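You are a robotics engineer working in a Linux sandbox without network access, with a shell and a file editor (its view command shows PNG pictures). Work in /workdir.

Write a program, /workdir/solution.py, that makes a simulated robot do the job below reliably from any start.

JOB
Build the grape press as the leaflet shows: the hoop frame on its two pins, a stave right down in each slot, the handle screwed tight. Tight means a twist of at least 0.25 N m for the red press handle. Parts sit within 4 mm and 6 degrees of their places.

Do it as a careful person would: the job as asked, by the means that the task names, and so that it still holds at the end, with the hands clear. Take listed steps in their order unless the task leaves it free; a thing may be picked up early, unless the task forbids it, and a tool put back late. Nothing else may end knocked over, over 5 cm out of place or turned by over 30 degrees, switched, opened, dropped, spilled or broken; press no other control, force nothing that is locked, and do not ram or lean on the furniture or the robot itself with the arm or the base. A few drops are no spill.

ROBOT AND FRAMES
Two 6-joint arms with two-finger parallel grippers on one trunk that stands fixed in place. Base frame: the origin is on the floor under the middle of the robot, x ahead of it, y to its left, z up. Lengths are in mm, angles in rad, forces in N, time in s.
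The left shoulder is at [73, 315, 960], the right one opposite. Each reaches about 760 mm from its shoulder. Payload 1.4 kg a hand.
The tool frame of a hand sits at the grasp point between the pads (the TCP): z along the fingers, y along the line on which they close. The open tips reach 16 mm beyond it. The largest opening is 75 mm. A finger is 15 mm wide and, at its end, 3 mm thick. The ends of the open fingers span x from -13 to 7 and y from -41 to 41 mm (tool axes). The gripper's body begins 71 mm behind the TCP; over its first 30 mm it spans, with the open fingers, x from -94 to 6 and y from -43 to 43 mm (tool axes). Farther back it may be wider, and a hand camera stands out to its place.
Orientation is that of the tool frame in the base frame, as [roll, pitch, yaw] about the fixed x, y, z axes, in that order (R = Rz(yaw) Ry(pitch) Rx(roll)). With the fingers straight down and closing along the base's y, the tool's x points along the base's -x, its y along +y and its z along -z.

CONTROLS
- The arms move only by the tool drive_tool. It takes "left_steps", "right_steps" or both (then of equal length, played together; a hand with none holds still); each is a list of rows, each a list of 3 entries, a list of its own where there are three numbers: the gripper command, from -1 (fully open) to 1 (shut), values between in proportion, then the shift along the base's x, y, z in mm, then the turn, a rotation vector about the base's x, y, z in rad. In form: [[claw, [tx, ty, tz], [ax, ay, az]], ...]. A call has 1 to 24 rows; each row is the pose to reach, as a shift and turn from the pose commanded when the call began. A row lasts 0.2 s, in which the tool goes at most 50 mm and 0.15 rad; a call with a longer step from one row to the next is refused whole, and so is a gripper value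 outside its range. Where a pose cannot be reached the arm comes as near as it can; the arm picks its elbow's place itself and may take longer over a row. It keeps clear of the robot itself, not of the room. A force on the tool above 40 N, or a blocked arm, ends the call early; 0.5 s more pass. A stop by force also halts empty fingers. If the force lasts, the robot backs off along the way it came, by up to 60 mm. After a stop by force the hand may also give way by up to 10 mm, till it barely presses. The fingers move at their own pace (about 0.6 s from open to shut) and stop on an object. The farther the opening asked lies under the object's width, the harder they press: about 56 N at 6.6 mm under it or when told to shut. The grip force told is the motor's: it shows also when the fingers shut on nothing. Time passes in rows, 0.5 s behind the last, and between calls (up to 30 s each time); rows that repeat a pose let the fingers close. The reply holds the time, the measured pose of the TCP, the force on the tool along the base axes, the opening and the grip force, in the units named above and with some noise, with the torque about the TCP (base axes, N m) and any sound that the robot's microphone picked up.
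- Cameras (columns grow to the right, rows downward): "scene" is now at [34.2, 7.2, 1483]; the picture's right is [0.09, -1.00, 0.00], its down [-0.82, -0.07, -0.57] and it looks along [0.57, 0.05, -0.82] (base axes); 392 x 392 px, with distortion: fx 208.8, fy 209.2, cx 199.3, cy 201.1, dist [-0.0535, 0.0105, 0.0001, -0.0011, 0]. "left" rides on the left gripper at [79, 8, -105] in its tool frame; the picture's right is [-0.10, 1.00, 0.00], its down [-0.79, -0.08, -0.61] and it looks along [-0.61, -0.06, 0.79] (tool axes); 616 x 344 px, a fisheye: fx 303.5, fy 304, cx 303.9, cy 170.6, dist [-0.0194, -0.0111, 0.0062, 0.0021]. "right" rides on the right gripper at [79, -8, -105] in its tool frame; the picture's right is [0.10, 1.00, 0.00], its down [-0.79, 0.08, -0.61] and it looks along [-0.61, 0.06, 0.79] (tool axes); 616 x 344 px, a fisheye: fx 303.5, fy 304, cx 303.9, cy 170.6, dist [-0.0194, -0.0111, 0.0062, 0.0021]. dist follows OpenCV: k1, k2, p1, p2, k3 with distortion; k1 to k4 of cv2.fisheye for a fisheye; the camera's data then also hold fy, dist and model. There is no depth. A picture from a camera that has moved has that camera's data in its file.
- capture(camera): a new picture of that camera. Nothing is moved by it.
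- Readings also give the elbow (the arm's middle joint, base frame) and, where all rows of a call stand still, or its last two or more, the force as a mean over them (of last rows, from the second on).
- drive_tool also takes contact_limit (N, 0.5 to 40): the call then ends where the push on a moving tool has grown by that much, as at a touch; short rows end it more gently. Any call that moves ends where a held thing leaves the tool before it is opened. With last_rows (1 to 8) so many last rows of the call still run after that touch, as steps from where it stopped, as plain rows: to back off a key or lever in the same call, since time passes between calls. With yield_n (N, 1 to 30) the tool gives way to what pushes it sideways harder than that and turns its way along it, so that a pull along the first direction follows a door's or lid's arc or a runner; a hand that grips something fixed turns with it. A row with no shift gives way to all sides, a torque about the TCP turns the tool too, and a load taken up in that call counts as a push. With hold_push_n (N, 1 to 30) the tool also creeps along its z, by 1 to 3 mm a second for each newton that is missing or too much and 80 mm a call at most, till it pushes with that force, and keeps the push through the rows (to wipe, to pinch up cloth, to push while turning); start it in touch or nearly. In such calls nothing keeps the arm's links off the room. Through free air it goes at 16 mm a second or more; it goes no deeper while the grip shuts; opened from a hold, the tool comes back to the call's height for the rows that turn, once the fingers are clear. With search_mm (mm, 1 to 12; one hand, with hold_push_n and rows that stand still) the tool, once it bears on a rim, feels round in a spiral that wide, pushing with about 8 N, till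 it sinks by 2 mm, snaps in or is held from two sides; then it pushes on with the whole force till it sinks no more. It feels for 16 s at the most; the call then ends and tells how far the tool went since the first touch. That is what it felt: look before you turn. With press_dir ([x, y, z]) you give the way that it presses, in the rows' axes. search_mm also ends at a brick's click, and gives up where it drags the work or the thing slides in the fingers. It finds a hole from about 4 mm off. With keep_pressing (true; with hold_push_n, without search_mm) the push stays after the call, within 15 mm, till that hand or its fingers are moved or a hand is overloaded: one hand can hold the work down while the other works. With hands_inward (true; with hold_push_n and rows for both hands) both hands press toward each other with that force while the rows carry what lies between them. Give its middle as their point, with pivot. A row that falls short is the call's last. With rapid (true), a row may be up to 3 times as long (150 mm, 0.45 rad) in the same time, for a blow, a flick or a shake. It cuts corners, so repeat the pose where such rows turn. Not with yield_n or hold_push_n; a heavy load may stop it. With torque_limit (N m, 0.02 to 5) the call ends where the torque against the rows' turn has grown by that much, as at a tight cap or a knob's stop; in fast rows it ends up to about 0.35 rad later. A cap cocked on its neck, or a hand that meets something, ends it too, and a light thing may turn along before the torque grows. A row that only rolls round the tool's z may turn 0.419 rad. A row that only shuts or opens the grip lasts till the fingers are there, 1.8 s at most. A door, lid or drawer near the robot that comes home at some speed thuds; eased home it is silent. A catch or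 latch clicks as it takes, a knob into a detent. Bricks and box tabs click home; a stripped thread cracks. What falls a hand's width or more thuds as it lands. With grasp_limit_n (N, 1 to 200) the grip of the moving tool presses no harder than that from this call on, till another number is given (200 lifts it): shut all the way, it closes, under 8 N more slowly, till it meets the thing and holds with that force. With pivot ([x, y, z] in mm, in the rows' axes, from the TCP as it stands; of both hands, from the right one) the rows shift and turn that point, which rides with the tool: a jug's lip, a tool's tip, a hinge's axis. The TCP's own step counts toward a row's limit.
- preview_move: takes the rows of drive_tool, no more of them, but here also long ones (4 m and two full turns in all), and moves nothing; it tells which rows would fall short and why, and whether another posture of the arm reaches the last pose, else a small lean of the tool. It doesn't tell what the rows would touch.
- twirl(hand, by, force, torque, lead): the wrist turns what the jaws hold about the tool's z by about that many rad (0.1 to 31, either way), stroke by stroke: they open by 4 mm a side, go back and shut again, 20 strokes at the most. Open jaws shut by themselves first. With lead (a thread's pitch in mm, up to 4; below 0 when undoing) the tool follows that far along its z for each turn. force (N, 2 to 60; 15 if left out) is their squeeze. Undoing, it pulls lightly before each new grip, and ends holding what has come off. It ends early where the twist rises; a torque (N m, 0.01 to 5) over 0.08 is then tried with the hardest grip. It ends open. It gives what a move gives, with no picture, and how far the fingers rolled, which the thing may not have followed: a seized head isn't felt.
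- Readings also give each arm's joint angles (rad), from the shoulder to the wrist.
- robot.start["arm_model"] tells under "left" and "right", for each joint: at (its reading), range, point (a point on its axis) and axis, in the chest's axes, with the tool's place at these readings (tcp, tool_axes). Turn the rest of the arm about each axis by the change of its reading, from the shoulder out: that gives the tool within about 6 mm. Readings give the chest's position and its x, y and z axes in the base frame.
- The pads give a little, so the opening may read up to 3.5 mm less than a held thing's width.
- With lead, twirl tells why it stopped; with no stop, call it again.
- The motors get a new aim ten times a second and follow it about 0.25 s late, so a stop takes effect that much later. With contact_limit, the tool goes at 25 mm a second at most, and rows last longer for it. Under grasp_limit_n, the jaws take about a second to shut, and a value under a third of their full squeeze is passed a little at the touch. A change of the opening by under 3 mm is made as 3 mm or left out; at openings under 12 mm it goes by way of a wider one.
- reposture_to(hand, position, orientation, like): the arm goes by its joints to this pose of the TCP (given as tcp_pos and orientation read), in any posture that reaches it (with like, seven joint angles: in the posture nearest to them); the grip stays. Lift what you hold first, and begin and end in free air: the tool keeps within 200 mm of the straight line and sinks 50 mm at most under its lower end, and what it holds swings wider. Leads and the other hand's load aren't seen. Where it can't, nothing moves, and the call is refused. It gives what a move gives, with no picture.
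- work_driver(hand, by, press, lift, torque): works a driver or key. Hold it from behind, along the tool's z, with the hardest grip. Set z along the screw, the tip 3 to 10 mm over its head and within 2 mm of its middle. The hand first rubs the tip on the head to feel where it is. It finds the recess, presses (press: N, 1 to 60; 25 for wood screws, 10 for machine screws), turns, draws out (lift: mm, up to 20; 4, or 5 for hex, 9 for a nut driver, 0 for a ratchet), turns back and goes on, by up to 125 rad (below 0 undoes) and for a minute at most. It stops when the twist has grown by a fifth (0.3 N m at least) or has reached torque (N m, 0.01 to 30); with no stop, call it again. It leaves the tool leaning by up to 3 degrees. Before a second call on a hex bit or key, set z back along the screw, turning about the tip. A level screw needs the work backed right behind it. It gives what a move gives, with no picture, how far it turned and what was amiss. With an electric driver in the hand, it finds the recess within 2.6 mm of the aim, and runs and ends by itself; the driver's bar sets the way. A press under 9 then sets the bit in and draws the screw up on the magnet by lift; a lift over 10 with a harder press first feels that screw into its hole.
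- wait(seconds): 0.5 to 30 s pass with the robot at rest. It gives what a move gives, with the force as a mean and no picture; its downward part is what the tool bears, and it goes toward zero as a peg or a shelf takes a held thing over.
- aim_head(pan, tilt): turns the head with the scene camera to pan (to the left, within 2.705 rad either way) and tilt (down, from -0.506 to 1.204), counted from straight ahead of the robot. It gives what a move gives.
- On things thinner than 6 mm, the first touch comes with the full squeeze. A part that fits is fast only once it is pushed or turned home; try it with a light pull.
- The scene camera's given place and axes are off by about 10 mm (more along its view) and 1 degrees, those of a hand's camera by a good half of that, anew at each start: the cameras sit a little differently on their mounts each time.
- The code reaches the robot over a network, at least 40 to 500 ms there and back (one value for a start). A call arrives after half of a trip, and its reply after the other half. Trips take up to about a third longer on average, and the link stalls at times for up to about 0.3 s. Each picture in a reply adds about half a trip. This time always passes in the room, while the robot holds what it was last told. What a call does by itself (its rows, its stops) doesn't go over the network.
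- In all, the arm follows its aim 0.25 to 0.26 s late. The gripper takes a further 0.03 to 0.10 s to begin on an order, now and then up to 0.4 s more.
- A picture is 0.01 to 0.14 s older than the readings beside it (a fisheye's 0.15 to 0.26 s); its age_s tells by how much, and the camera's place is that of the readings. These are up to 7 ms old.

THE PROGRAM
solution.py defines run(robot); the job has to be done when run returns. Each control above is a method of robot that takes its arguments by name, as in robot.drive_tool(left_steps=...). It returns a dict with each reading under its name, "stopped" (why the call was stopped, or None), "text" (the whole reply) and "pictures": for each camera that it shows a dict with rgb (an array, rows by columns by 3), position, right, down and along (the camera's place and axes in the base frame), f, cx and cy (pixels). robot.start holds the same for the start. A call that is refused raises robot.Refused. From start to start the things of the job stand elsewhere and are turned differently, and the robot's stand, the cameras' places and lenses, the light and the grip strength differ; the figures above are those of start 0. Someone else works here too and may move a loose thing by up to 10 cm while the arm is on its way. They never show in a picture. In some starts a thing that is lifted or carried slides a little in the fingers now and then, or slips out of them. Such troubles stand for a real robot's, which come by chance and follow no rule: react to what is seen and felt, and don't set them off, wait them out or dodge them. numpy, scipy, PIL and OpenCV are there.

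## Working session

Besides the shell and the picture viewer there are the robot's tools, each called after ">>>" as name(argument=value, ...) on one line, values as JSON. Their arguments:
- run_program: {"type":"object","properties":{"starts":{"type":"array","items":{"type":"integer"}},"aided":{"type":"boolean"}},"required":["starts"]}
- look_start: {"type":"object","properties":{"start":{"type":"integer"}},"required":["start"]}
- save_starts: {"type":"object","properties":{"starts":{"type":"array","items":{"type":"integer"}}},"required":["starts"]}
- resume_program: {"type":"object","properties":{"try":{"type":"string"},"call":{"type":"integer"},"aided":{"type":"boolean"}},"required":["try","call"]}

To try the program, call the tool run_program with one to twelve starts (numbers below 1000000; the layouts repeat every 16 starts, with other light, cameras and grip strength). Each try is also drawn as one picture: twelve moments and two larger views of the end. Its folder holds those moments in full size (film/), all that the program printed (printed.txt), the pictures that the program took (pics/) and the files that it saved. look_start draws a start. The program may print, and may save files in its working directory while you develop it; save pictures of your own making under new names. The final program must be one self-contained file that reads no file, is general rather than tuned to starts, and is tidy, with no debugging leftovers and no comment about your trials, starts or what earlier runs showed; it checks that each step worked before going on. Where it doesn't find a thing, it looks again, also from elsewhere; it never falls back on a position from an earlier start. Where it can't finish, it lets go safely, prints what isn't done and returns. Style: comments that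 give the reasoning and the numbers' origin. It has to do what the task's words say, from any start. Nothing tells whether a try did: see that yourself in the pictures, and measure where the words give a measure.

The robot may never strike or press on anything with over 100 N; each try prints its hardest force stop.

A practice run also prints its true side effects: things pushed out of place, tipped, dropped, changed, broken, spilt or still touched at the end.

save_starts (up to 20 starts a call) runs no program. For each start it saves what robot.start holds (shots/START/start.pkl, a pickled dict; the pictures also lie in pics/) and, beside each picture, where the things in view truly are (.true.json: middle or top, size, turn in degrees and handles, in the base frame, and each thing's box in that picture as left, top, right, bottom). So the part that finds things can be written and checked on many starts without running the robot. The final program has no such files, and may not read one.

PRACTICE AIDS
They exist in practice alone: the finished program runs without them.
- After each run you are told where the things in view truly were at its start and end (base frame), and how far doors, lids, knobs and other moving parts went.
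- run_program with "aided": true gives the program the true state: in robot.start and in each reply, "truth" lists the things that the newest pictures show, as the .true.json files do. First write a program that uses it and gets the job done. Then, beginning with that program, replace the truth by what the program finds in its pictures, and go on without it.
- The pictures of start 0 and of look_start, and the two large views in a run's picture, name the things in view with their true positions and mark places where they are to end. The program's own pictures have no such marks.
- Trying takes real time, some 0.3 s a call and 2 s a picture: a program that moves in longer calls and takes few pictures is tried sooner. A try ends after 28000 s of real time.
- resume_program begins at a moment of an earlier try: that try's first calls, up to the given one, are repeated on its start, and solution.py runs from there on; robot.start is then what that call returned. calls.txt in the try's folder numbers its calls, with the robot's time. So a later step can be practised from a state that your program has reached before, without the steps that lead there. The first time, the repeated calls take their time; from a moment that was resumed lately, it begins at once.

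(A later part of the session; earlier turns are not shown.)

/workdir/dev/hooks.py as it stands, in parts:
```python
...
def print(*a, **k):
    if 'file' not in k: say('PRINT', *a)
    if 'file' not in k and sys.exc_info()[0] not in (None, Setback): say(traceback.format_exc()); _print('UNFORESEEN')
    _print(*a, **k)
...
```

```bash
cd /workdir; cat dev/end.py; cat dev/turns.py; python dev/turns.py 088; python dev/end.py 088; ls runs/088_start333 runs/088_start333/film
```

```text
# python dev/end.py 053 : last hand picture of each try of a run -> dev/m.png
import sys,glob,cv2,numpy as np
ims=[]
for r in sorted(glob.glob(f'/workdir/runs/{sys.argv[1]}_*')):
    fs=sorted([f for f in glob.glob(r+'/pics/*.png') if 'scene' not in f],key=lambda f:int(f.split('/')[-1].split('_')[0]))
    im=cv2.imread(fs[-1])[::-1,::-1]; im=(255*(im/255.)**.7).astype(np.uint8)
    im=cv2.resize(im[60:344,160:460],None,fx=1.4,fy=1.4,interpolation=cv2.INTER_CUBIC)
    cv2.putText(im,r.split('start')[-1],(5,20),0,.7,(0,255,255),2); ims.append(im)
while len(ims)%4: ims.append(ims[0]*0)
cv2.imwrite('/workdir/dev/m.png',np.vstack([np.hstack(ims[i:i+4]) for i in range(0,len(ims),4)]))
# measured block turns in the two line-up steps
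import glob,re,sys
for r in sys.argv[1:]:
  for f in sorted(glob.glob(f'/workdir/runs/{r}_start*/log.txt')):
    step=None; out={}; prev=''
    for l in open(f):
        m=re.search(r'===== (\d+)',l)
        if m: step=int(m[1])
        m=re.search(r'MISFIT block .* turn (\S+)',l)
        if m and ' look ' in prev and step in (6,8,21): out.setdefault(step,[]).append(m[1])
        if ' touch ' in l and step in (8,21): out.setdefault(step,[]).append('SQ')
        prev=l
    print(f.split('/')[-2][-3:],' | '.join(' '.join(v[-3:] if k==6 else v) for k,v in out.items()))
runs/088_start333:
calls.txt
film
film.png
pics
printed.txt
solution.py

runs/088_start333/film:
00_0s.png
01_61s.png
02_115s.png
03_190s.png
04_298s.png
05_467s.png
06_647s.png
07_847s.png
08_1004s.png
09_1243s.png
10_1533s.png
11_1827s.png
```

View /workdir/dev/m.png

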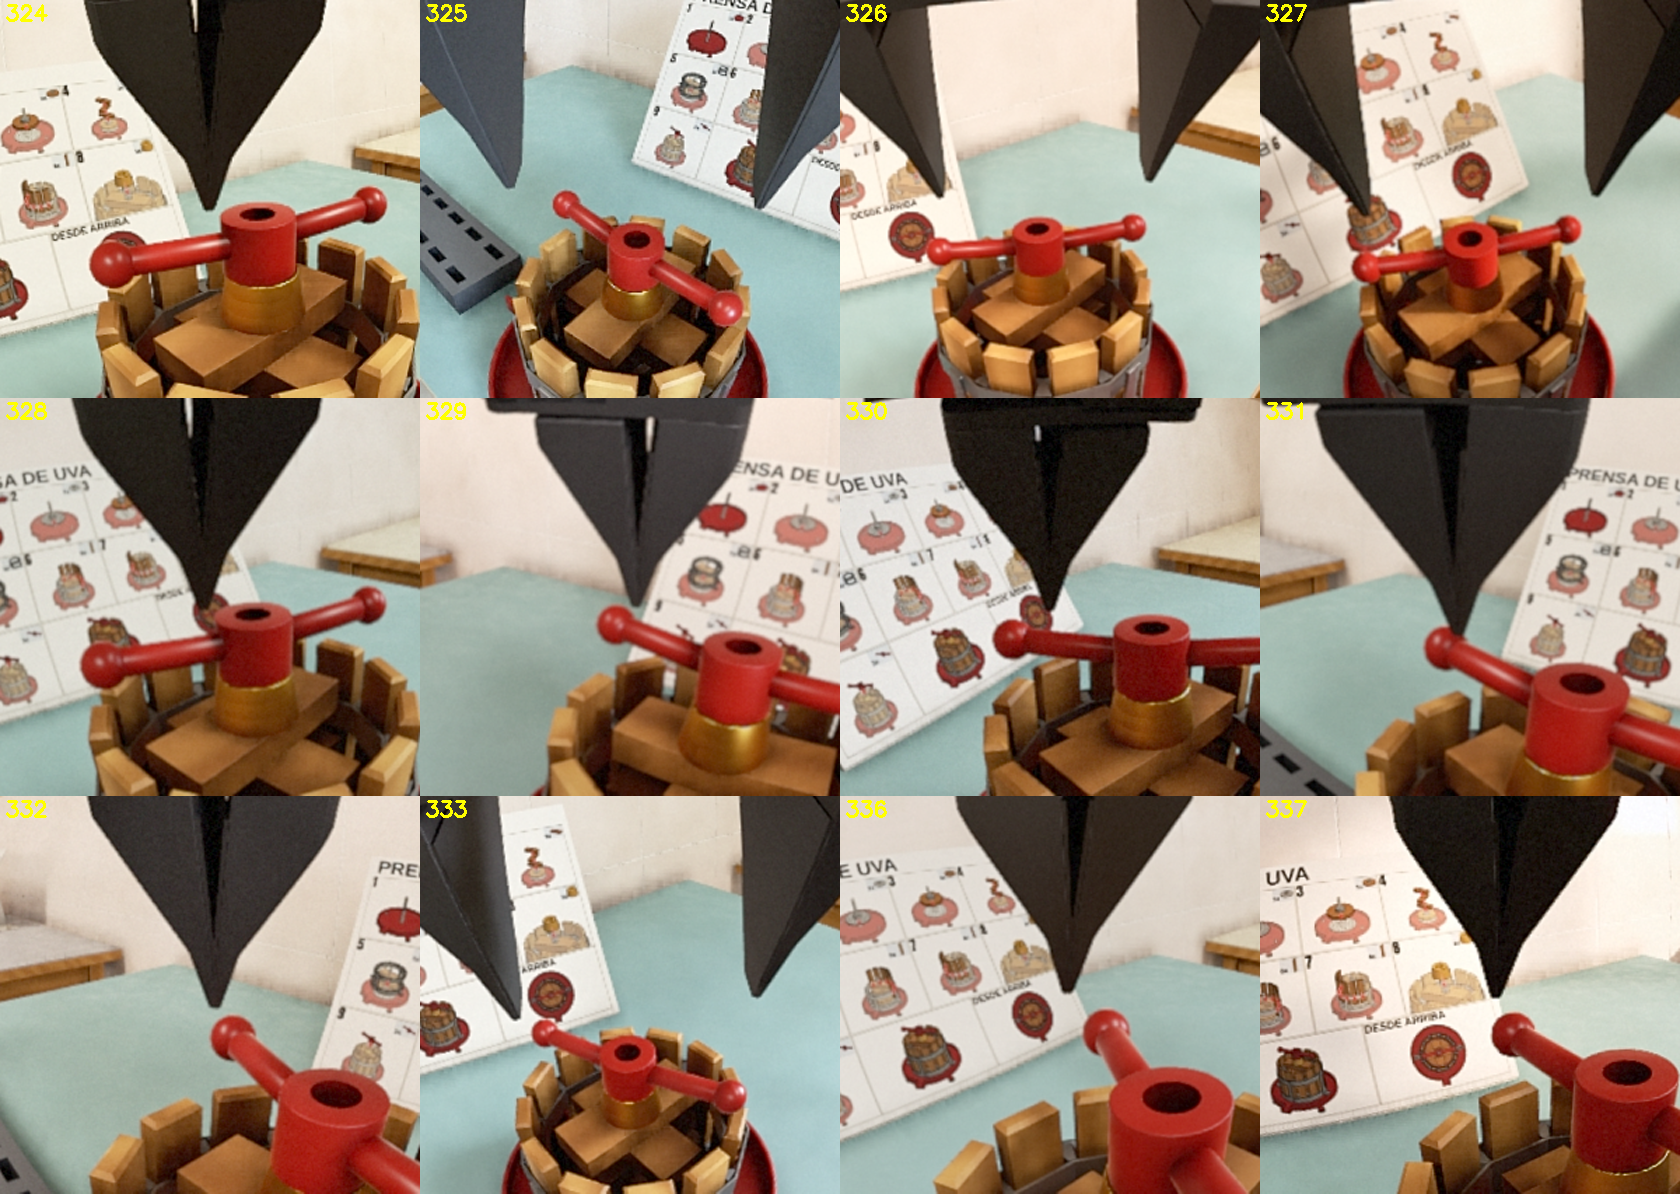

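```bash
cd /workdir; python - <<'E'
import glob,cv2,numpy as np
r=sorted(glob.glob('runs/088_*'))
im=cv2.imread(r[0]+'/film.png'); print(im.shape); print(cv2.imread(sorted(glob.glob(r[0]+'/film/11*'))[0]).shape)
ims=[]
for d in r:
    if d[-3:] in ('332','336'):
        fs=sorted([f for f in glob.glob(d+'/pics/*.png') if 'scene' not in f],key=lambda f:int(f.split('/')[-1].split('_')[0]))
        row=[]
        for f in (fs[-3],fs[-1]):
            im=cv2.imread(f)[::-1,::-1]; im=(255*(im/255.)**.7).astype(np.uint8); cv2.putText(im,d[-3:]+' '+f.split('/')[-1],(5,20),0,.6,(0,255,255),2); row.append(im)
        ims.append(np.hstack(row))
cv2.imwrite('dev/m.png',np.vstack(ims))
E
cat runs/088_start333/printed.txt | cut -c1-300
```

```text
(1000, 1280, 3)
(400, 640, 3)
frame: the frame does not sit right
The press is built.
```

View /workdir/dev/m.png

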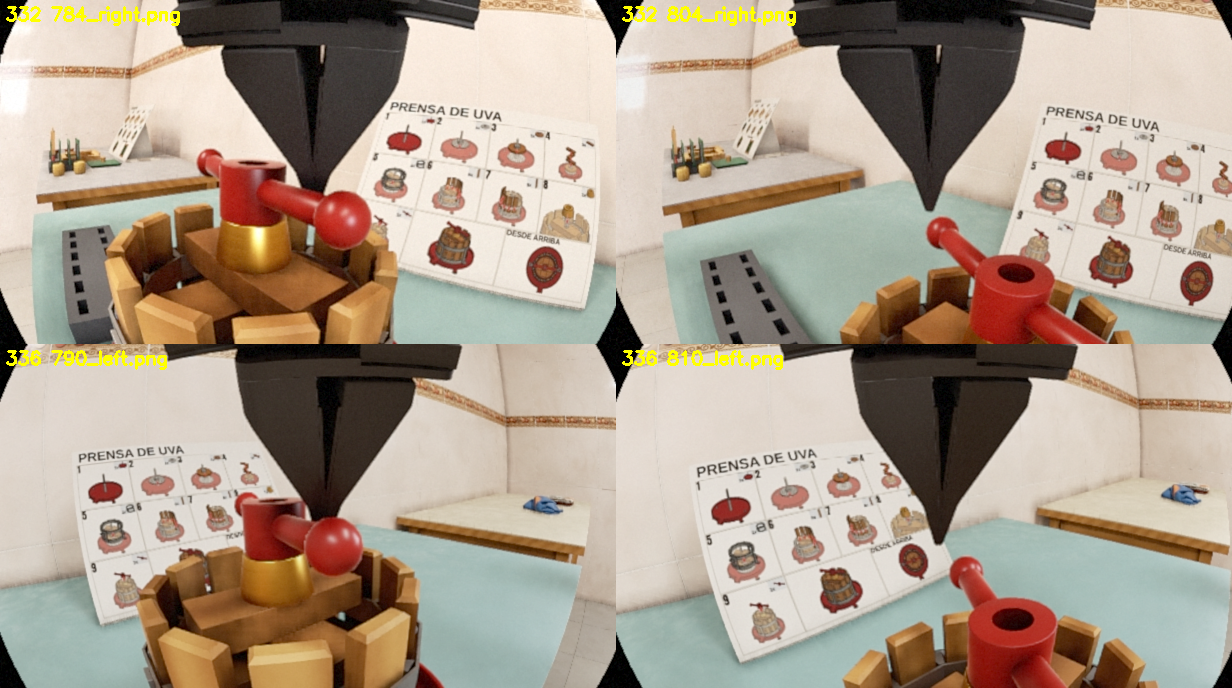

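View /workdir/runs/088_start333/film.png

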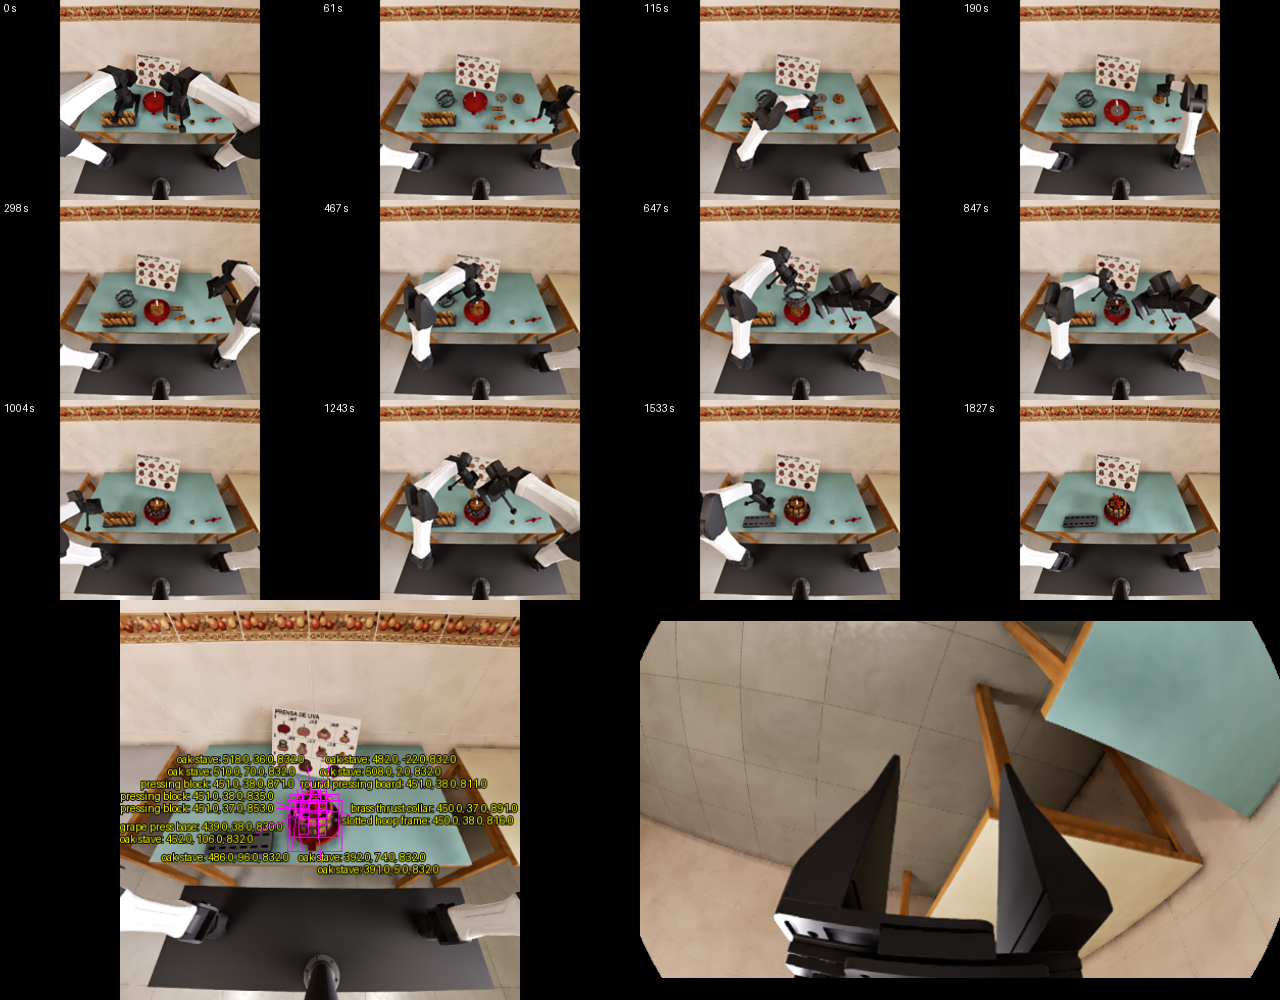

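```bash
cd /workdir; cp -r src /tmp/src_088
```

```text
(no output)
```

>>> run_program(starts=[334,335,338,339,340,341,342,343,344,345,346,347])

```text
start 334: the program ran to its end; ended at 1168 s after 593 calls; force stops 0; side effects: press stave1 is still touched; picture: runs/089_start334/film.png
truly, at the start (base frame, mm): grape press base middle [432.0, 37.0, 830.0], turned -93.0 degrees; steel strainer middle [542.0, -160.0, 751.0], turned -82.0 degrees; round pressing board middle [545.0, -349.0, 755.0], turned -174.0 degrees; pressing block middle [409.0, -160.0, 749.0], turned -84.0 degrees; pressing block middle [321.0, -154.0, 749.0], turned -82.0 degrees; pressing block middle [402.0, -280.0, 749.0], turned -168.0 degrees; brass thrust collar middle [361.0, -407.0, 751.0], turned -58.0 degrees; slotted hoop frame middle [501.0, 317.0, 782.0], turned -92.0 degrees; oak stave middle [263.0, 455.0, 802.0], turned -77.0 degrees; oak stave middle [272.0, 414.0, 802.0], turned -77.0 degrees; oak stave middle [281.0, 374.0, 802.0], turned -77.0 degrees; oak stave middle [291.0, 333.0, 802.0], turned -77.0 degrees; oak stave middle [300.0, 292.0, 802.0], turned -77.0 degrees; oak stave middle [309.0, 251.0, 802.0], turned -77.0 degrees; oak stave middle [314.0, 467.0, 802.0], turned -77.0 degrees; oak stave middle [323.0, 426.0, 802.0], turned -77.0 degrees
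truly, at the end (base frame, mm): grape press base middle [432.0, 37.0, 830.0], turned -93.0 degrees; steel strainer middle [441.0, 36.0, 785.0], turned -54.0 degrees; round pressing board middle [443.0, 36.0, 811.0], turned -135.0 degrees; pressing block middle [443.0, 37.0, 835.0], turned -93.0 degrees; pressing block middle [444.0, 37.0, 853.0], turned -3.0 degrees; pressing block middle [444.0, 38.0, 871.0], turned -91.0 degrees; brass thrust collar middle [361.0, -407.0, 751.0], turned -58.0 degrees; slotted hoop frame middle [443.0, 37.0, 816.0], turned -94.0 degrees; oak stave middle [439.0, -31.0, 832.0], turned 176.0 degrees; oak stave middle [413.0, 553.0, 750.0], turned 106.0 degrees; oak stave middle [511.0, 33.0, 832.0], turned -94.0 degrees; oak stave middle [481.0, 94.0, 832.0], turned -34.0 degrees; oak stave middle [413.0, 98.0, 832.0], turned -153.0 degrees; oak stave middle [375.0, 41.0, 832.0], turned -94.0 degrees; oak stave middle [474.0, -24.0, 832.0], turned -154.0 degrees; oak stave middle [500.0, -1.0, 832.0], turned -123.0 degrees
board: stopped in row 6 (right hand): the held thing left the tool; the commanded pose is now the measured one
stave 3: stopped in row 17 (left hand): the held thing left the tool; the commanded pose is now the measured one
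stave 12: no stave is to be found
stave 12: left hand out of reach, approached as far as the arm can: row 1 (row 1: joint 4 at its end (1 is at the shoulder); short by 6.0 mm and 0.017 rad)
stave 12: left hand out of reach, approached as far as the arm can: row 2 (row 2: joint 4 at its end (1 is at the shoulder); short by 16.0 mm and 0.0 rad)
stave 12: left hand out of reach, approached as far as the arm can: row 2 (row 2: joint 4 at its end (1 is at the shoulder); short by 15.0 mm and 0.0 rad)
stave 12: left hand out of reach, approached as far as the arm can: row 2 (row 2: joint 4 at its end (1 is at the shoulder); short by 15.0 mm and 0.0 rad)
stave 12: left hand out of reach, approached as far as the arm can: row 2 (row 2: joint 4 at its end (1 is at the shoulder); short by 14.0 mm and 0.0 rad)
stave 12: left hand out of reach, approached as far as the arm can: row 2 (row 2: joint 4 at its end (1 is at the shoulder); short by 16.0 mm and 0.0 rad)
stave 12: left hand out of reach, approached as far as the arm can: row 2 (row 2: joint 4 at its end (1 is at the shoulder); short by 13.0 mm and 0.0 rad)
withdrawing: there is no place for the stave in the left hand
Not done: stave 12, blocks in line, collar, handle, handle tight

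start 335: the program ran to its end; ended at 1449 s after 772 calls; force stops 0; side effects: none; picture: runs/089_start335/film.png
truly, at the start (base frame, mm): grape press base middle [520.0, 97.0, 830.0], turned -96.0 degrees; steel strainer middle [633.0, -109.0, 751.0], turned -96.0 degrees; round pressing board middle [665.0, -349.0, 755.0], turned 72.0 degrees; pressing block middle [552.0, -234.0, 749.0], turned -172.0 degrees; pressing block middle [496.0, -93.0, 749.0], turned -127.0 degrees; pressing block middle [389.0, -116.0, 749.0], turned -73.0 degrees; brass thrust collar middle [386.0, -243.0, 751.0], turned 110.0 degrees; slotted hoop frame middle [605.0, 374.0, 782.0], turned -96.0 degrees; oak stave middle [385.0, 529.0, 802.0], turned -88.0 degrees; oak stave middle [387.0, 487.0, 802.0], turned -88.0 degrees; oak stave middle [388.0, 445.0, 802.0], turned -88.0 degrees; oak stave middle [389.0, 403.0, 802.0], turned -88.0 degrees; oak stave middle [390.0, 361.0, 802.0], turned -88.0 degrees; oak stave middle [391.0, 319.0, 802.0], turned -88.0 degrees; oak stave middle [437.0, 530.0, 802.0], turned -88.0 degrees; oak stave middle [439.0, 488.0, 802.0], turned -88.0 degrees
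truly, at the end (base frame, mm): grape press base middle [447.0, 84.0, 830.0], turned -96.0 degrees; round pressing board middle [457.0, 84.0, 811.0], turned 120.0 degrees; pressing block middle [460.0, 82.0, 871.0], turned -97.0 degrees; pressing block middle [459.0, 85.0, 835.0], turned -95.0 degrees; pressing block middle [459.0, 84.0, 853.0], turned -6.0 degrees; brass thrust collar middle [459.0, 82.0, 891.0], turned 143.0 degrees; slotted hoop frame middle [458.0, 84.0, 816.0], turned 84.0 degrees; oak stave middle [451.0, 16.0, 832.0], turned 174.0 degrees; oak stave middle [513.0, 44.0, 832.0], turned -126.0 degrees; oak stave middle [520.0, 111.0, 832.0], turned -66.0 degrees; oak stave middle [465.0, 151.0, 832.0], turned 174.0 degrees; oak stave middle [403.0, 124.0, 832.0], turned -126.0 degrees; oak stave middle [396.0, 57.0, 832.0], turned -66.0 degrees; oak stave middle [486.0, 22.0, 832.0], turned -156.0 degrees; oak stave middle [526.0, 77.0, 832.0], turned -97.0 degrees; oak stave middle [498.0, 139.0, 832.0], turned 144.0 degrees
strainer: stopped in row 6 (right hand): the held thing left the tool; the commanded pose is now the measured one
stave 5: stopped in row 5 (left hand): the held thing left the tool; the commanded pose is now the measured one
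The press is built.

start 338: the program ran to its end; ended at 1445 s after 746 calls; force stops 0; side effects: none; picture: runs/089_start338/film.png
truly, at the start (base frame, mm): grape press base middle [494.0, 52.0, 830.0], turned -96.0 degrees; steel strainer middle [563.0, -190.0, 751.0], turned -117.0 degrees; round pressing board middle [544.0, -385.0, 755.0], turned 178.0 degrees; pressing block middle [306.0, 70.0, 749.0], turned -83.0 degrees; pressing block middle [443.0, -150.0, 749.0], turned -101.0 degrees; pressing block middle [308.0, -155.0, 749.0], turned -89.0 degrees; brass thrust collar middle [406.0, -384.0, 751.0], turned -57.0 degrees; slotted hoop frame middle [544.0, 310.0, 782.0], turned -98.0 degrees; oak stave middle [340.0, 461.0, 802.0], turned -92.0 degrees; oak stave middle [338.0, 419.0, 802.0], turned -92.0 degrees; oak stave middle [337.0, 377.0, 802.0], turned -92.0 degrees; oak stave middle [335.0, 335.0, 802.0], turned -92.0 degrees; oak stave middle [334.0, 293.0, 802.0], turned -92.0 degrees; oak stave middle [332.0, 251.0, 802.0], turned -92.0 degrees; oak stave middle [392.0, 459.0, 802.0], turned -92.0 degrees; oak stave middle [390.0, 417.0, 802.0], turned -92.0 degrees
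truly, at the end (base frame, mm): grape press base middle [432.0, 42.0, 830.0], turned -92.0 degrees; steel strainer middle [442.0, 40.0, 785.0], turned -89.0 degrees; round pressing board middle [442.0, 42.0, 811.0], turned -177.0 degrees; pressing block middle [443.0, 42.0, 871.0], turned -90.0 degrees; pressing block middle [442.0, 41.0, 835.0], turned -93.0 degrees; pressing block middle [442.0, 42.0, 853.0], turned -2.0 degrees; brass thrust collar middle [441.0, 41.0, 891.0], turned 1.0 degrees; slotted hoop frame middle [443.0, 42.0, 816.0], turned 88.0 degrees; oak stave middle [440.0, -26.0, 832.0], turned 178.0 degrees; oak stave middle [500.0, 5.0, 832.0], turned -122.0 degrees; oak stave middle [503.0, 73.0, 832.0], turned 118.0 degrees; oak stave middle [446.0, 110.0, 832.0], turned 178.0 degrees; oak stave middle [386.0, 78.0, 832.0], turned -123.0 degrees; oak stave middle [382.0, 10.0, 832.0], turned -63.0 degrees; oak stave middle [474.0, -19.0, 832.0], turned -152.0 degrees; oak stave middle [510.0, 39.0, 832.0], turned -92.0 degrees
block 3: stopped in row 16 (left hand): the held thing left the tool; the commanded pose is now the measured one
The press is built.

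start 339: the program ran to its end; ended at 1420 s after 742 calls; force stops 0; side effects: none; picture: runs/089_start339/film.png
truly, at the start (base frame, mm): grape press base middle [573.0, 50.0, 830.0], turned -92.0 degrees; steel strainer middle [632.0, -168.0, 751.0], turned -90.0 degrees; round pressing board middle [674.0, -317.0, 755.0], turned -89.0 degrees; pressing block middle [736.0, -188.0, 749.0], turned -96.0 degrees; pressing block middle [544.0, -409.0, 749.0], turned -111.0 degrees; pressing block middle [455.0, -247.0, 749.0], turned -3.0 degrees; brass thrust collar middle [522.0, -111.0, 751.0], turned -147.0 degrees; slotted hoop frame middle [664.0, 348.0, 782.0], turned -75.0 degrees; oak stave middle [413.0, 473.0, 802.0], turned -85.0 degrees; oak stave middle [417.0, 431.0, 802.0], turned -85.0 degrees; oak stave middle [420.0, 390.0, 802.0], turned -85.0 degrees; oak stave middle [424.0, 348.0, 802.0], turned -85.0 degrees; oak stave middle [427.0, 306.0, 802.0], turned -85.0 degrees; oak stave middle [431.0, 264.0, 802.0], turned -85.0 degrees; oak stave middle [465.0, 478.0, 802.0], turned -85.0 degrees; oak stave middle [469.0, 436.0, 802.0], turned -85.0 degrees
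truly, at the end (base frame, mm): grape press base middle [483.0, 52.0, 830.0], turned -92.0 degrees; round pressing board middle [493.0, 52.0, 811.0], turned -52.0 degrees; pressing block middle [494.0, 52.0, 871.0], turned -93.0 degrees; pressing block middle [492.0, 53.0, 853.0], turned 178.0 degrees; pressing block middle [494.0, 53.0, 835.0], turned 89.0 degrees; brass thrust collar middle [494.0, 51.0, 891.0], turned -124.0 degrees; slotted hoop frame middle [493.0, 52.0, 816.0], turned -92.0 degrees; oak stave middle [491.0, -15.0, 832.0], turned 178.0 degrees; oak stave middle [551.0, 17.0, 832.0], turned -122.0 degrees; oak stave middle [553.0, 84.0, 832.0], turned -62.0 degrees; oak stave middle [496.0, 120.0, 832.0], turned 178.0 degrees; oak stave middle [436.0, 88.0, 832.0], turned -122.0 degrees; oak stave middle [434.0, 20.0, 832.0], turned -62.0 degrees; oak stave middle [525.0, -7.0, 832.0], turned -152.0 degrees; oak stave middle [561.0, 51.0, 832.0], turned -92.0 degrees; oak stave middle [529.0, 110.0, 832.0], turned 148.0 degrees
The press is built.

start 340: the program ran to its end; ended at 1381 s after 672 calls; force stops 0; side effects: none; picture: runs/089_start340/film.png
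truly, at the start (base frame, mm): grape press base middle [486.0, 107.0, 830.0], turned -86.0 degrees; steel strainer middle [620.0, -127.0, 751.0], turned -91.0 degrees; round pressing board middle [624.0, -309.0, 755.0], turned -78.0 degrees; pressing block middle [452.0, -318.0, 749.0], turned -40.0 degrees; pressing block middle [426.0, -90.0, 749.0], turned -104.0 degrees; pressing block middle [343.0, -77.0, 749.0], turned -91.0 degrees; brass thrust collar middle [427.0, -196.0, 751.0], turned 65.0 degrees; slotted hoop frame middle [503.0, 393.0, 782.0], turned -92.0 degrees; oak stave middle [321.0, 510.0, 802.0], turned -90.0 degrees; oak stave middle [321.0, 468.0, 802.0], turned -90.0 degrees; oak stave middle [321.0, 426.0, 802.0], turned -90.0 degrees; oak stave middle [321.0, 384.0, 802.0], turned -90.0 degrees; oak stave middle [321.0, 342.0, 802.0], turned -90.0 degrees; oak stave middle [321.0, 300.0, 802.0], turned -90.0 degrees; oak stave middle [373.0, 510.0, 802.0], turned -90.0 degrees; oak stave middle [373.0, 468.0, 802.0], turned -90.0 degrees
truly, at the end (base frame, mm): grape press base middle [411.0, 88.0, 830.0], turned -85.0 degrees; steel strainer middle [421.0, 89.0, 785.0], turned -65.0 degrees; round pressing board middle [421.0, 89.0, 811.0], turned -31.0 degrees; pressing block middle [422.0, 88.0, 871.0], turned 94.0 degrees; pressing block middle [422.0, 90.0, 835.0], turned -85.0 degrees; pressing block middle [422.0, 91.0, 853.0], turned 5.0 degrees; brass thrust collar middle [423.0, 90.0, 891.0], turned 97.0 degrees; slotted hoop frame middle [422.0, 90.0, 816.0], turned -85.0 degrees; oak stave middle [428.0, 22.0, 832.0], turned -175.0 degrees; oak stave middle [483.0, 61.0, 832.0], turned -115.0 degrees; oak stave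 middle [478.0, 129.0, 832.0], turned 125.0 degrees; oak stave middle [416.0, 158.0, 832.0], turned -174.0 degrees; oak stave middle [360.0, 118.0, 832.0], turned -115.0 degrees; oak stave middle [367.0, 51.0, 832.0], turned -55.0 degrees; oak stave middle [461.0, 34.0, 832.0], turned -145.0 degrees; oak stave middle [490.0, 96.0, 832.0], turned -84.0 degrees
The press is built.

start 341: the program ran to its end; ended at 1779 s after 803 calls; force stops 0; side effects: none; picture: runs/089_start341/film.png
truly, at the start (base frame, mm): grape press base middle [570.0, 1.0, 830.0], turned -180.0 degrees; steel strainer middle [619.0, -247.0, 751.0], turned 168.0 degrees; round pressing board middle [706.0, -440.0, 755.0], turned 52.0 degrees; pressing block middle [517.0, -194.0, 749.0], turned -92.0 degrees; pressing block middle [452.0, -208.0, 749.0], turned -85.0 degrees; pressing block middle [367.0, -199.0, 749.0], turned -76.0 degrees; brass thrust collar middle [408.0, -81.0, 751.0], turned 113.0 degrees; slotted hoop frame middle [604.0, 275.0, 782.0], turned -79.0 degrees; oak stave middle [417.0, 380.0, 802.0], turned -91.0 degrees; oak stave middle [417.0, 338.0, 802.0], turned -91.0 degrees; oak stave middle [417.0, 296.0, 802.0], turned -91.0 degrees; oak stave middle [416.0, 254.0, 802.0], turned -91.0 degrees; oak stave middle [416.0, 212.0, 802.0], turned -91.0 degrees; oak stave middle [415.0, 170.0, 802.0], turned -91.0 degrees; oak stave middle [469.0, 380.0, 802.0], turned -91.0 degrees; oak stave middle [469.0, 338.0, 802.0], turned -91.0 degrees
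truly, at the end (base frame, mm): grape press base middle [443.0, -26.0, 830.0], turned 180.0 degrees; steel strainer middle [442.0, -37.0, 785.0], turned -156.0 degrees; round pressing board middle [444.0, -36.0, 811.0], turned 102.0 degrees; pressing block middle [442.0, -36.0, 871.0], turned -180.0 degrees; pressing block middle [444.0, -36.0, 835.0], turned 179.0 degrees; pressing block middle [442.0, -36.0, 853.0], turned -90.0 degrees; brass thrust collar middle [442.0, -37.0, 891.0], turned 113.0 degrees; slotted hoop frame middle [443.0, -36.0, 816.0], turned 0.0 degrees; oak stave middle [375.0, -36.0, 832.0], turned -90.0 degrees; oak stave middle [409.0, -95.0, 832.0], turned 150.0 degrees; oak stave middle [477.0, -95.0, 832.0], turned -150.0 degrees; oak stave middle [511.0, -37.0, 832.0], turned -90.0 degrees; oak stave middle [478.0, 22.0, 832.0], turned -30.0 degrees; oak stave middle [410.0, 22.0, 832.0], turned -150.0 degrees; oak stave middle [384.0, -70.0, 832.0], turned 120.0 degrees; oak stave middle [443.0, -104.0, 832.0], turned 180.0 degrees
The press is built.

start 342: the program ran to its end; ended at 1689 s after 786 calls; force stops 0; side effects: none; picture: runs/089_start342/film.png
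truly, at the start (base frame, mm): grape press base middle [479.0, 3.0, 830.0], turned -87.0 degrees; steel strainer middle [622.0, -216.0, 751.0], turned -93.0 degrees; round pressing board middle [600.0, -350.0, 755.0], turned -90.0 degrees; pressing block middle [745.0, -374.0, 749.0], turned 125.0 degrees; pressing block middle [382.0, -182.0, 749.0], turned -94.0 degrees; pressing block middle [448.0, -310.0, 749.0], turned -82.0 degrees; brass thrust collar middle [515.0, -209.0, 751.0], turned 67.0 degrees; slotted hoop frame middle [566.0, 287.0, 782.0], turned -96.0 degrees; oak stave middle [371.0, 402.0, 802.0], turned -90.0 degrees; oak stave middle [371.0, 360.0, 802.0], turned -90.0 degrees; oak stave middle [371.0, 318.0, 802.0], turned -90.0 degrees; oak stave middle [371.0, 276.0, 802.0], turned -90.0 degrees; oak stave middle [371.0, 234.0, 802.0], turned -90.0 degrees; oak stave middle [371.0, 192.0, 802.0], turned -90.0 degrees; oak stave middle [423.0, 402.0, 802.0], turned -90.0 degrees; oak stave middle [423.0, 360.0, 802.0], turned -90.0 degrees
truly, at the end (base frame, mm): grape press base middle [441.0, -2.0, 830.0], turned -81.0 degrees; steel strainer middle [451.0, -1.0, 785.0], turned -62.0 degrees; round pressing board middle [451.0, -1.0, 811.0], turned -38.0 degrees; pressing block middle [452.0, 1.0, 871.0], turned -82.0 degrees; pressing block middle [452.0, 0.0, 835.0], turned -83.0 degrees; pressing block middle [452.0, 1.0, 853.0], turned 9.0 degrees; brass thrust collar middle [451.0, -1.0, 891.0], turned 99.0 degrees; slotted hoop frame middle [452.0, 0.0, 816.0], turned 99.0 degrees; oak stave middle [463.0, -67.0, 832.0], turned -171.0 degrees; oak stave middle [516.0, -24.0, 832.0], turned -111.0 degrees; oak stave middle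 [504.0, 43.0, 832.0], turned 129.0 degrees; oak stave middle [441.0, 67.0, 832.0], turned -171.0 degrees; oak stave middle [388.0, 24.0, 832.0], turned -111.0 degrees; oak stave middle [399.0, -42.0, 832.0], turned -51.0 degrees; oak stave middle [495.0, -52.0, 832.0], turned -141.0 degrees; oak stave middle [519.0, 11.0, 832.0], turned -80.0 degrees
block 3: stopped in row 6 (right hand): the held thing left the tool; the commanded pose is now the measured one
The press is built.

start 343: the program ran to its end; ended at 1392 s after 638 calls; force stops 0; side effects: none; picture: runs/089_start343/film.png
truly, at the start (base frame, mm): grape press base middle [408.0, 57.0, 830.0], turned -88.0 degrees; steel strainer middle [536.0, -158.0, 751.0], turned 174.0 degrees; round pressing board middle [484.0, -389.0, 755.0], turned 129.0 degrees; pressing block middle [418.0, -136.0, 749.0], turned -83.0 degrees; pressing block middle [342.0, -186.0, 749.0], turned -107.0 degrees; pressing block middle [258.0, -170.0, 749.0], turned 64.0 degrees; brass thrust collar middle [456.0, -264.0, 751.0], turned -69.0 degrees; slotted hoop frame middle [490.0, 339.0, 782.0], turned -97.0 degrees; oak stave middle [263.0, 443.0, 802.0], turned -81.0 degrees; oak stave middle [269.0, 402.0, 802.0], turned -81.0 degrees; oak stave middle [276.0, 360.0, 802.0], turned -81.0 degrees; oak stave middle [282.0, 319.0, 802.0], turned -81.0 degrees; oak stave middle [288.0, 277.0, 802.0], turned -81.0 degrees; oak stave middle [295.0, 236.0, 802.0], turned -81.0 degrees; oak stave middle [315.0, 451.0, 802.0], turned -81.0 degrees; oak stave middle [321.0, 410.0, 802.0], turned -81.0 degrees
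truly, at the end (base frame, mm): grape press base middle [408.0, 57.0, 830.0], turned -89.0 degrees; steel strainer middle [418.0, 57.0, 785.0], turned -157.0 degrees; round pressing board middle [418.0, 57.0, 811.0], turned -176.0 degrees; pressing block middle [419.0, 59.0, 835.0], turned -88.0 degrees; pressing block middle [418.0, 57.0, 853.0], turned -176.0 degrees; pressing block middle [418.0, 56.0, 871.0], turned 94.0 degrees; brass thrust collar middle [418.0, 58.0, 891.0], turned -34.0 degrees; slotted hoop frame middle [419.0, 58.0, 816.0], turned -89.0 degrees; oak stave middle [421.0, -10.0, 832.0], turned -179.0 degrees; oak stave middle [479.0, 26.0, 832.0], turned -119.0 degrees; oak stave middle [477.0, 94.0, 832.0], turned -58.0 degrees; oak stave middle [417.0, 126.0, 832.0], turned -178.0 degrees; oak stave middle [359.0, 91.0, 832.0], turned -118.0 degrees; oak stave middle [361.0, 23.0, 832.0], turned -58.0 degrees; oak stave middle [454.0, 0.0, 832.0], turned -148.0 degrees; oak stave middle [487.0, 60.0, 832.0], turned -89.0 degrees
The press is built.

start 344: the program ran to its end; ended at 1739 s after 744 calls; force stops 0; side effects: none; picture: runs/089_start344/film.png
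truly, at the start (base frame, mm): grape press base middle [584.0, 41.0, 830.0], turned -92.0 degrees; steel strainer middle [594.0, -207.0, 751.0], turned -77.0 degrees; round pressing board middle [620.0, -389.0, 755.0], turned -74.0 degrees; pressing block middle [441.0, -275.0, 749.0], turned -46.0 degrees; pressing block middle [453.0, -162.0, 749.0], turned -115.0 degrees; pressing block middle [384.0, -103.0, 749.0], turned -92.0 degrees; brass thrust collar middle [489.0, -405.0, 751.0], turned 98.0 degrees; slotted hoop frame middle [588.0, 312.0, 782.0], turned -87.0 degrees; oak stave middle [371.0, 436.0, 802.0], turned -86.0 degrees; oak stave middle [374.0, 394.0, 802.0], turned -86.0 degrees; oak stave middle [377.0, 352.0, 802.0], turned -86.0 degrees; oak stave middle [380.0, 310.0, 802.0], turned -86.0 degrees; oak stave middle [384.0, 268.0, 802.0], turned -86.0 degrees; oak stave middle [387.0, 226.0, 802.0], turned -86.0 degrees; oak stave middle [423.0, 440.0, 802.0], turned -86.0 degrees; oak stave middle [426.0, 398.0, 802.0], turned -86.0 degrees
truly, at the end (base frame, mm): grape press base middle [437.0, 21.0, 830.0], turned -89.0 degrees; steel strainer middle [448.0, 21.0, 785.0], turned -41.0 degrees; round pressing board middle [447.0, 21.0, 811.0], turned -20.0 degrees; pressing block middle [449.0, 22.0, 853.0], turned 1.0 degrees; pressing block middle [449.0, 22.0, 835.0], turned -88.0 degrees; pressing block middle [450.0, 22.0, 871.0], turned -90.0 degrees; brass thrust collar middle [449.0, 22.0, 891.0], turned 156.0 degrees; slotted hoop frame middle [448.0, 22.0, 816.0], turned 91.0 degrees; oak stave middle [450.0, -46.0, 832.0], turned -179.0 degrees; oak stave middle [508.0, -11.0, 832.0], turned -118.0 degrees; oak stave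 middle [506.0, 57.0, 832.0], turned 122.0 degrees; oak stave middle [447.0, 90.0, 832.0], turned -179.0 degrees; oak stave middle [388.0, 54.0, 832.0], turned -119.0 degrees; oak stave middle [390.0, -13.0, 832.0], turned -59.0 degrees; oak stave middle [484.0, -36.0, 832.0], turned -148.0 degrees; oak stave middle [516.0, 23.0, 832.0], turned -88.0 degrees
The press is built.

start 345: the program ran to its end; ended at 1612 s after 677 calls; force stops 0; side effects: none; picture: runs/089_start345/film.png
truly, at the start (base frame, mm): grape press base middle [410.0, -409.0, 830.0], turned -135.0 degrees; steel strainer middle [376.0, -653.0, 751.0], turned 42.0 degrees; round pressing board middle [282.0, -785.0, 755.0], turned 148.0 degrees; pressing block middle [253.0, -551.0, 749.0], turned 120.0 degrees; pressing block middle [122.0, -516.0, 749.0], turned 8.0 degrees; pressing block middle [253.0, -324.0, 749.0], turned -141.0 degrees; brass thrust collar middle [183.0, -636.0, 751.0], turned -36.0 degrees; slotted hoop frame middle [642.0, -267.0, 782.0], turned -152.0 degrees; oak stave middle [588.0, -17.0, 802.0], turned -132.0 degrees; oak stave middle [560.0, -48.0, 802.0], turned -132.0 degrees; oak stave middle [532.0, -80.0, 802.0], turned -132.0 degrees; oak stave middle [504.0, -111.0, 802.0], turned -132.0 degrees; oak stave middle [476.0, -142.0, 802.0], turned -132.0 degrees; oak stave middle [448.0, -173.0, 802.0], turned -132.0 degrees; oak stave middle [627.0, -52.0, 802.0], turned -132.0 degrees; oak stave middle [599.0, -83.0, 802.0], turned -132.0 degrees
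truly, at the end (base frame, mm): grape press base middle [410.0, -409.0, 830.0], turned -135.0 degrees; steel strainer middle [417.0, -416.0, 785.0], turned 74.0 degrees; round pressing board middle [417.0, -417.0, 811.0], turned -164.0 degrees; pressing block middle [417.0, -417.0, 853.0], turned 135.0 degrees; pressing block middle [419.0, -417.0, 871.0], turned 47.0 degrees; pressing block middle [419.0, -417.0, 835.0], turned 45.0 degrees; brass thrust collar middle [417.0, -417.0, 891.0], turned 17.0 degrees; slotted hoop frame middle [418.0, -417.0, 816.0], turned 45.0 degrees; oak stave middle [370.0, -465.0, 832.0], turned 135.0 degrees; oak stave middle [401.0, -483.0, 832.0], turned 165.0 degrees; oak stave middle [466.0, -465.0, 832.0], turned -135.0 degrees; oak stave middle [483.0, -399.0, 832.0], turned 105.0 degrees; oak stave middle [435.0, -351.0, 832.0], turned 165.0 degrees; oak stave middle [352.0, -399.0, 832.0], turned -104.0 degrees; oak stave middle [370.0, -369.0, 832.0], turned -135.0 degrees; oak stave middle [436.0, -482.0, 832.0], turned -165.0 degrees
The press is built.

start 346: the program ran to its end; ended at 1441 s after 748 calls; force stops 0; side effects: none; picture: runs/089_start346/film.png
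truly, at the start (base frame, mm): grape press base middle [527.0, -7.0, 830.0], turned -96.0 degrees; steel strainer middle [620.0, -208.0, 751.0], turned -97.0 degrees; round pressing board middle [702.0, -409.0, 755.0], turned -30.0 degrees; pressing block middle [499.0, -209.0, 749.0], turned -93.0 degrees; pressing block middle [434.0, -223.0, 749.0], turned -90.0 degrees; pressing block middle [350.0, -171.0, 749.0], turned 88.0 degrees; brass thrust collar middle [543.0, -335.0, 751.0], turned -169.0 degrees; slotted hoop frame middle [606.0, 295.0, 782.0], turned -95.0 degrees; oak stave middle [408.0, 384.0, 802.0], turned -90.0 degrees; oak stave middle [408.0, 342.0, 802.0], turned -90.0 degrees; oak stave middle [407.0, 300.0, 802.0], turned -90.0 degrees; oak stave middle [407.0, 258.0, 802.0], turned -90.0 degrees; oak stave middle [407.0, 216.0, 802.0], turned -90.0 degrees; oak stave middle [407.0, 174.0, 802.0], turned -90.0 degrees; oak stave middle [460.0, 384.0, 802.0], turned -90.0 degrees; oak stave middle [460.0, 342.0, 802.0], turned -90.0 degrees
truly, at the end (base frame, mm): grape press base middle [440.0, -5.0, 830.0], turned -93.0 degrees; steel strainer middle [450.0, -6.0, 785.0], turned -73.0 degrees; round pressing board middle [450.0, -6.0, 811.0], turned 16.0 degrees; pressing block middle [450.0, -5.0, 853.0], turned 177.0 degrees; pressing block middle [451.0, -5.0, 871.0], turned -93.0 degrees; pressing block middle [450.0, -6.0, 835.0], turned 87.0 degrees; brass thrust collar middle [451.0, -6.0, 891.0], turned -126.0 degrees; slotted hoop frame middle [451.0, -5.0, 816.0], turned -93.0 degrees; oak stave middle [447.0, -72.0, 832.0], turned 177.0 degrees; oak stave middle [507.0, -42.0, 832.0], turned -123.0 degrees; oak stave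 middle [511.0, 26.0, 832.0], turned -63.0 degrees; oak stave middle [488.0, 52.0, 832.0], turned -33.0 degrees; oak stave middle [394.0, 32.0, 832.0], turned -123.0 degrees; oak stave middle [390.0, -36.0, 832.0], turned -63.0 degrees; oak stave middle [481.0, -65.0, 832.0], turned -153.0 degrees; oak stave middle [518.0, -8.0, 832.0], turned -93.0 degrees
handle: stopped in row 15 (right hand): the held thing left the tool; the commanded pose is now the measured one
The press is built.

start 347: the program ran to its end; ended at 703 s after 346 calls; force stops 0; side effects: none; picture: runs/089_start347/film.png
truly, at the start (base frame, mm): grape press base middle [586.0, -104.0, 830.0], turned -98.0 degrees; steel strainer middle [670.0, -305.0, 751.0], turned -90.0 degrees; round pressing board middle [757.0, -455.0, 755.0], turned 54.0 degrees; pressing block middle [554.0, -309.0, 749.0], turned -83.0 degrees; pressing block middle [498.0, -295.0, 749.0], turned -90.0 degrees; pressing block middle [420.0, -299.0, 749.0], turned 100.0 degrees; brass thrust collar middle [622.0, -464.0, 751.0], turned -73.0 degrees; slotted hoop frame middle [655.0, 157.0, 782.0], turned -95.0 degrees; oak stave middle [461.0, 312.0, 802.0], turned -93.0 degrees; oak stave middle [458.0, 270.0, 802.0], turned -93.0 degrees; oak stave middle [456.0, 228.0, 802.0], turned -93.0 degrees; oak stave middle [454.0, 186.0, 802.0], turned -93.0 degrees; oak stave middle [452.0, 144.0, 802.0], turned -93.0 degrees; oak stave middle [450.0, 102.0, 802.0], turned -93.0 degrees; oak stave middle [512.0, 309.0, 802.0], turned -93.0 degrees; oak stave middle [510.0, 267.0, 802.0], turned -93.0 degrees
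truly, at the end (base frame, mm): grape press base middle [484.0, -68.0, 830.0], turned -104.0 degrees; steel strainer middle [494.0, -70.0, 785.0], turned -61.0 degrees; round pressing board middle [494.0, -70.0, 811.0], turned 93.0 degrees; pressing block middle [495.0, -70.0, 871.0], turned 76.0 degrees; pressing block middle [495.0, -69.0, 835.0], turned -103.0 degrees; pressing block middle [495.0, -69.0, 853.0], turned 167.0 degrees; brass thrust collar middle [622.0, -464.0, 751.0], turned -73.0 degrees; slotted hoop frame middle [671.0, 111.0, 782.0], turned -129.0 degrees; oak stave middle [461.0, 312.0, 802.0], turned -93.0 degrees; oak stave middle [458.0, 270.0, 802.0], turned -93.0 degrees; oak stave middle [456.0, 228.0, 802.0], turned -93.0 degrees; oak stave middle [454.0, 186.0, 802.0], turned -93.0 degrees; oak stave middle [452.0, 144.0, 802.0], turned -93.0 degrees; oak stave middle [450.0, 102.0, 802.0], turned -93.0 degrees; oak stave middle [512.0, 309.0, 802.0], turned -93.0 degrees; oak stave middle [510.0, 267.0, 802.0], turned -93.0 degrees
frame: the fingers missed the frame
frame: the fingers missed the frame
frame: the fingers missed the frame
frame: the fingers missed the frame
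frame: the fingers missed the frame
frame: the fingers missed the frame
frame: the fingers missed the frame
frame: the fingers missed the frame
Not done: frame, blocks in line, stave 1, stave 2, stave 3, stave 4, stave 5, stave 6, stave 7, stave 8, stave 9, stave 10, stave 11, stave 12, blocks in line, collar, handle, handle tight
```

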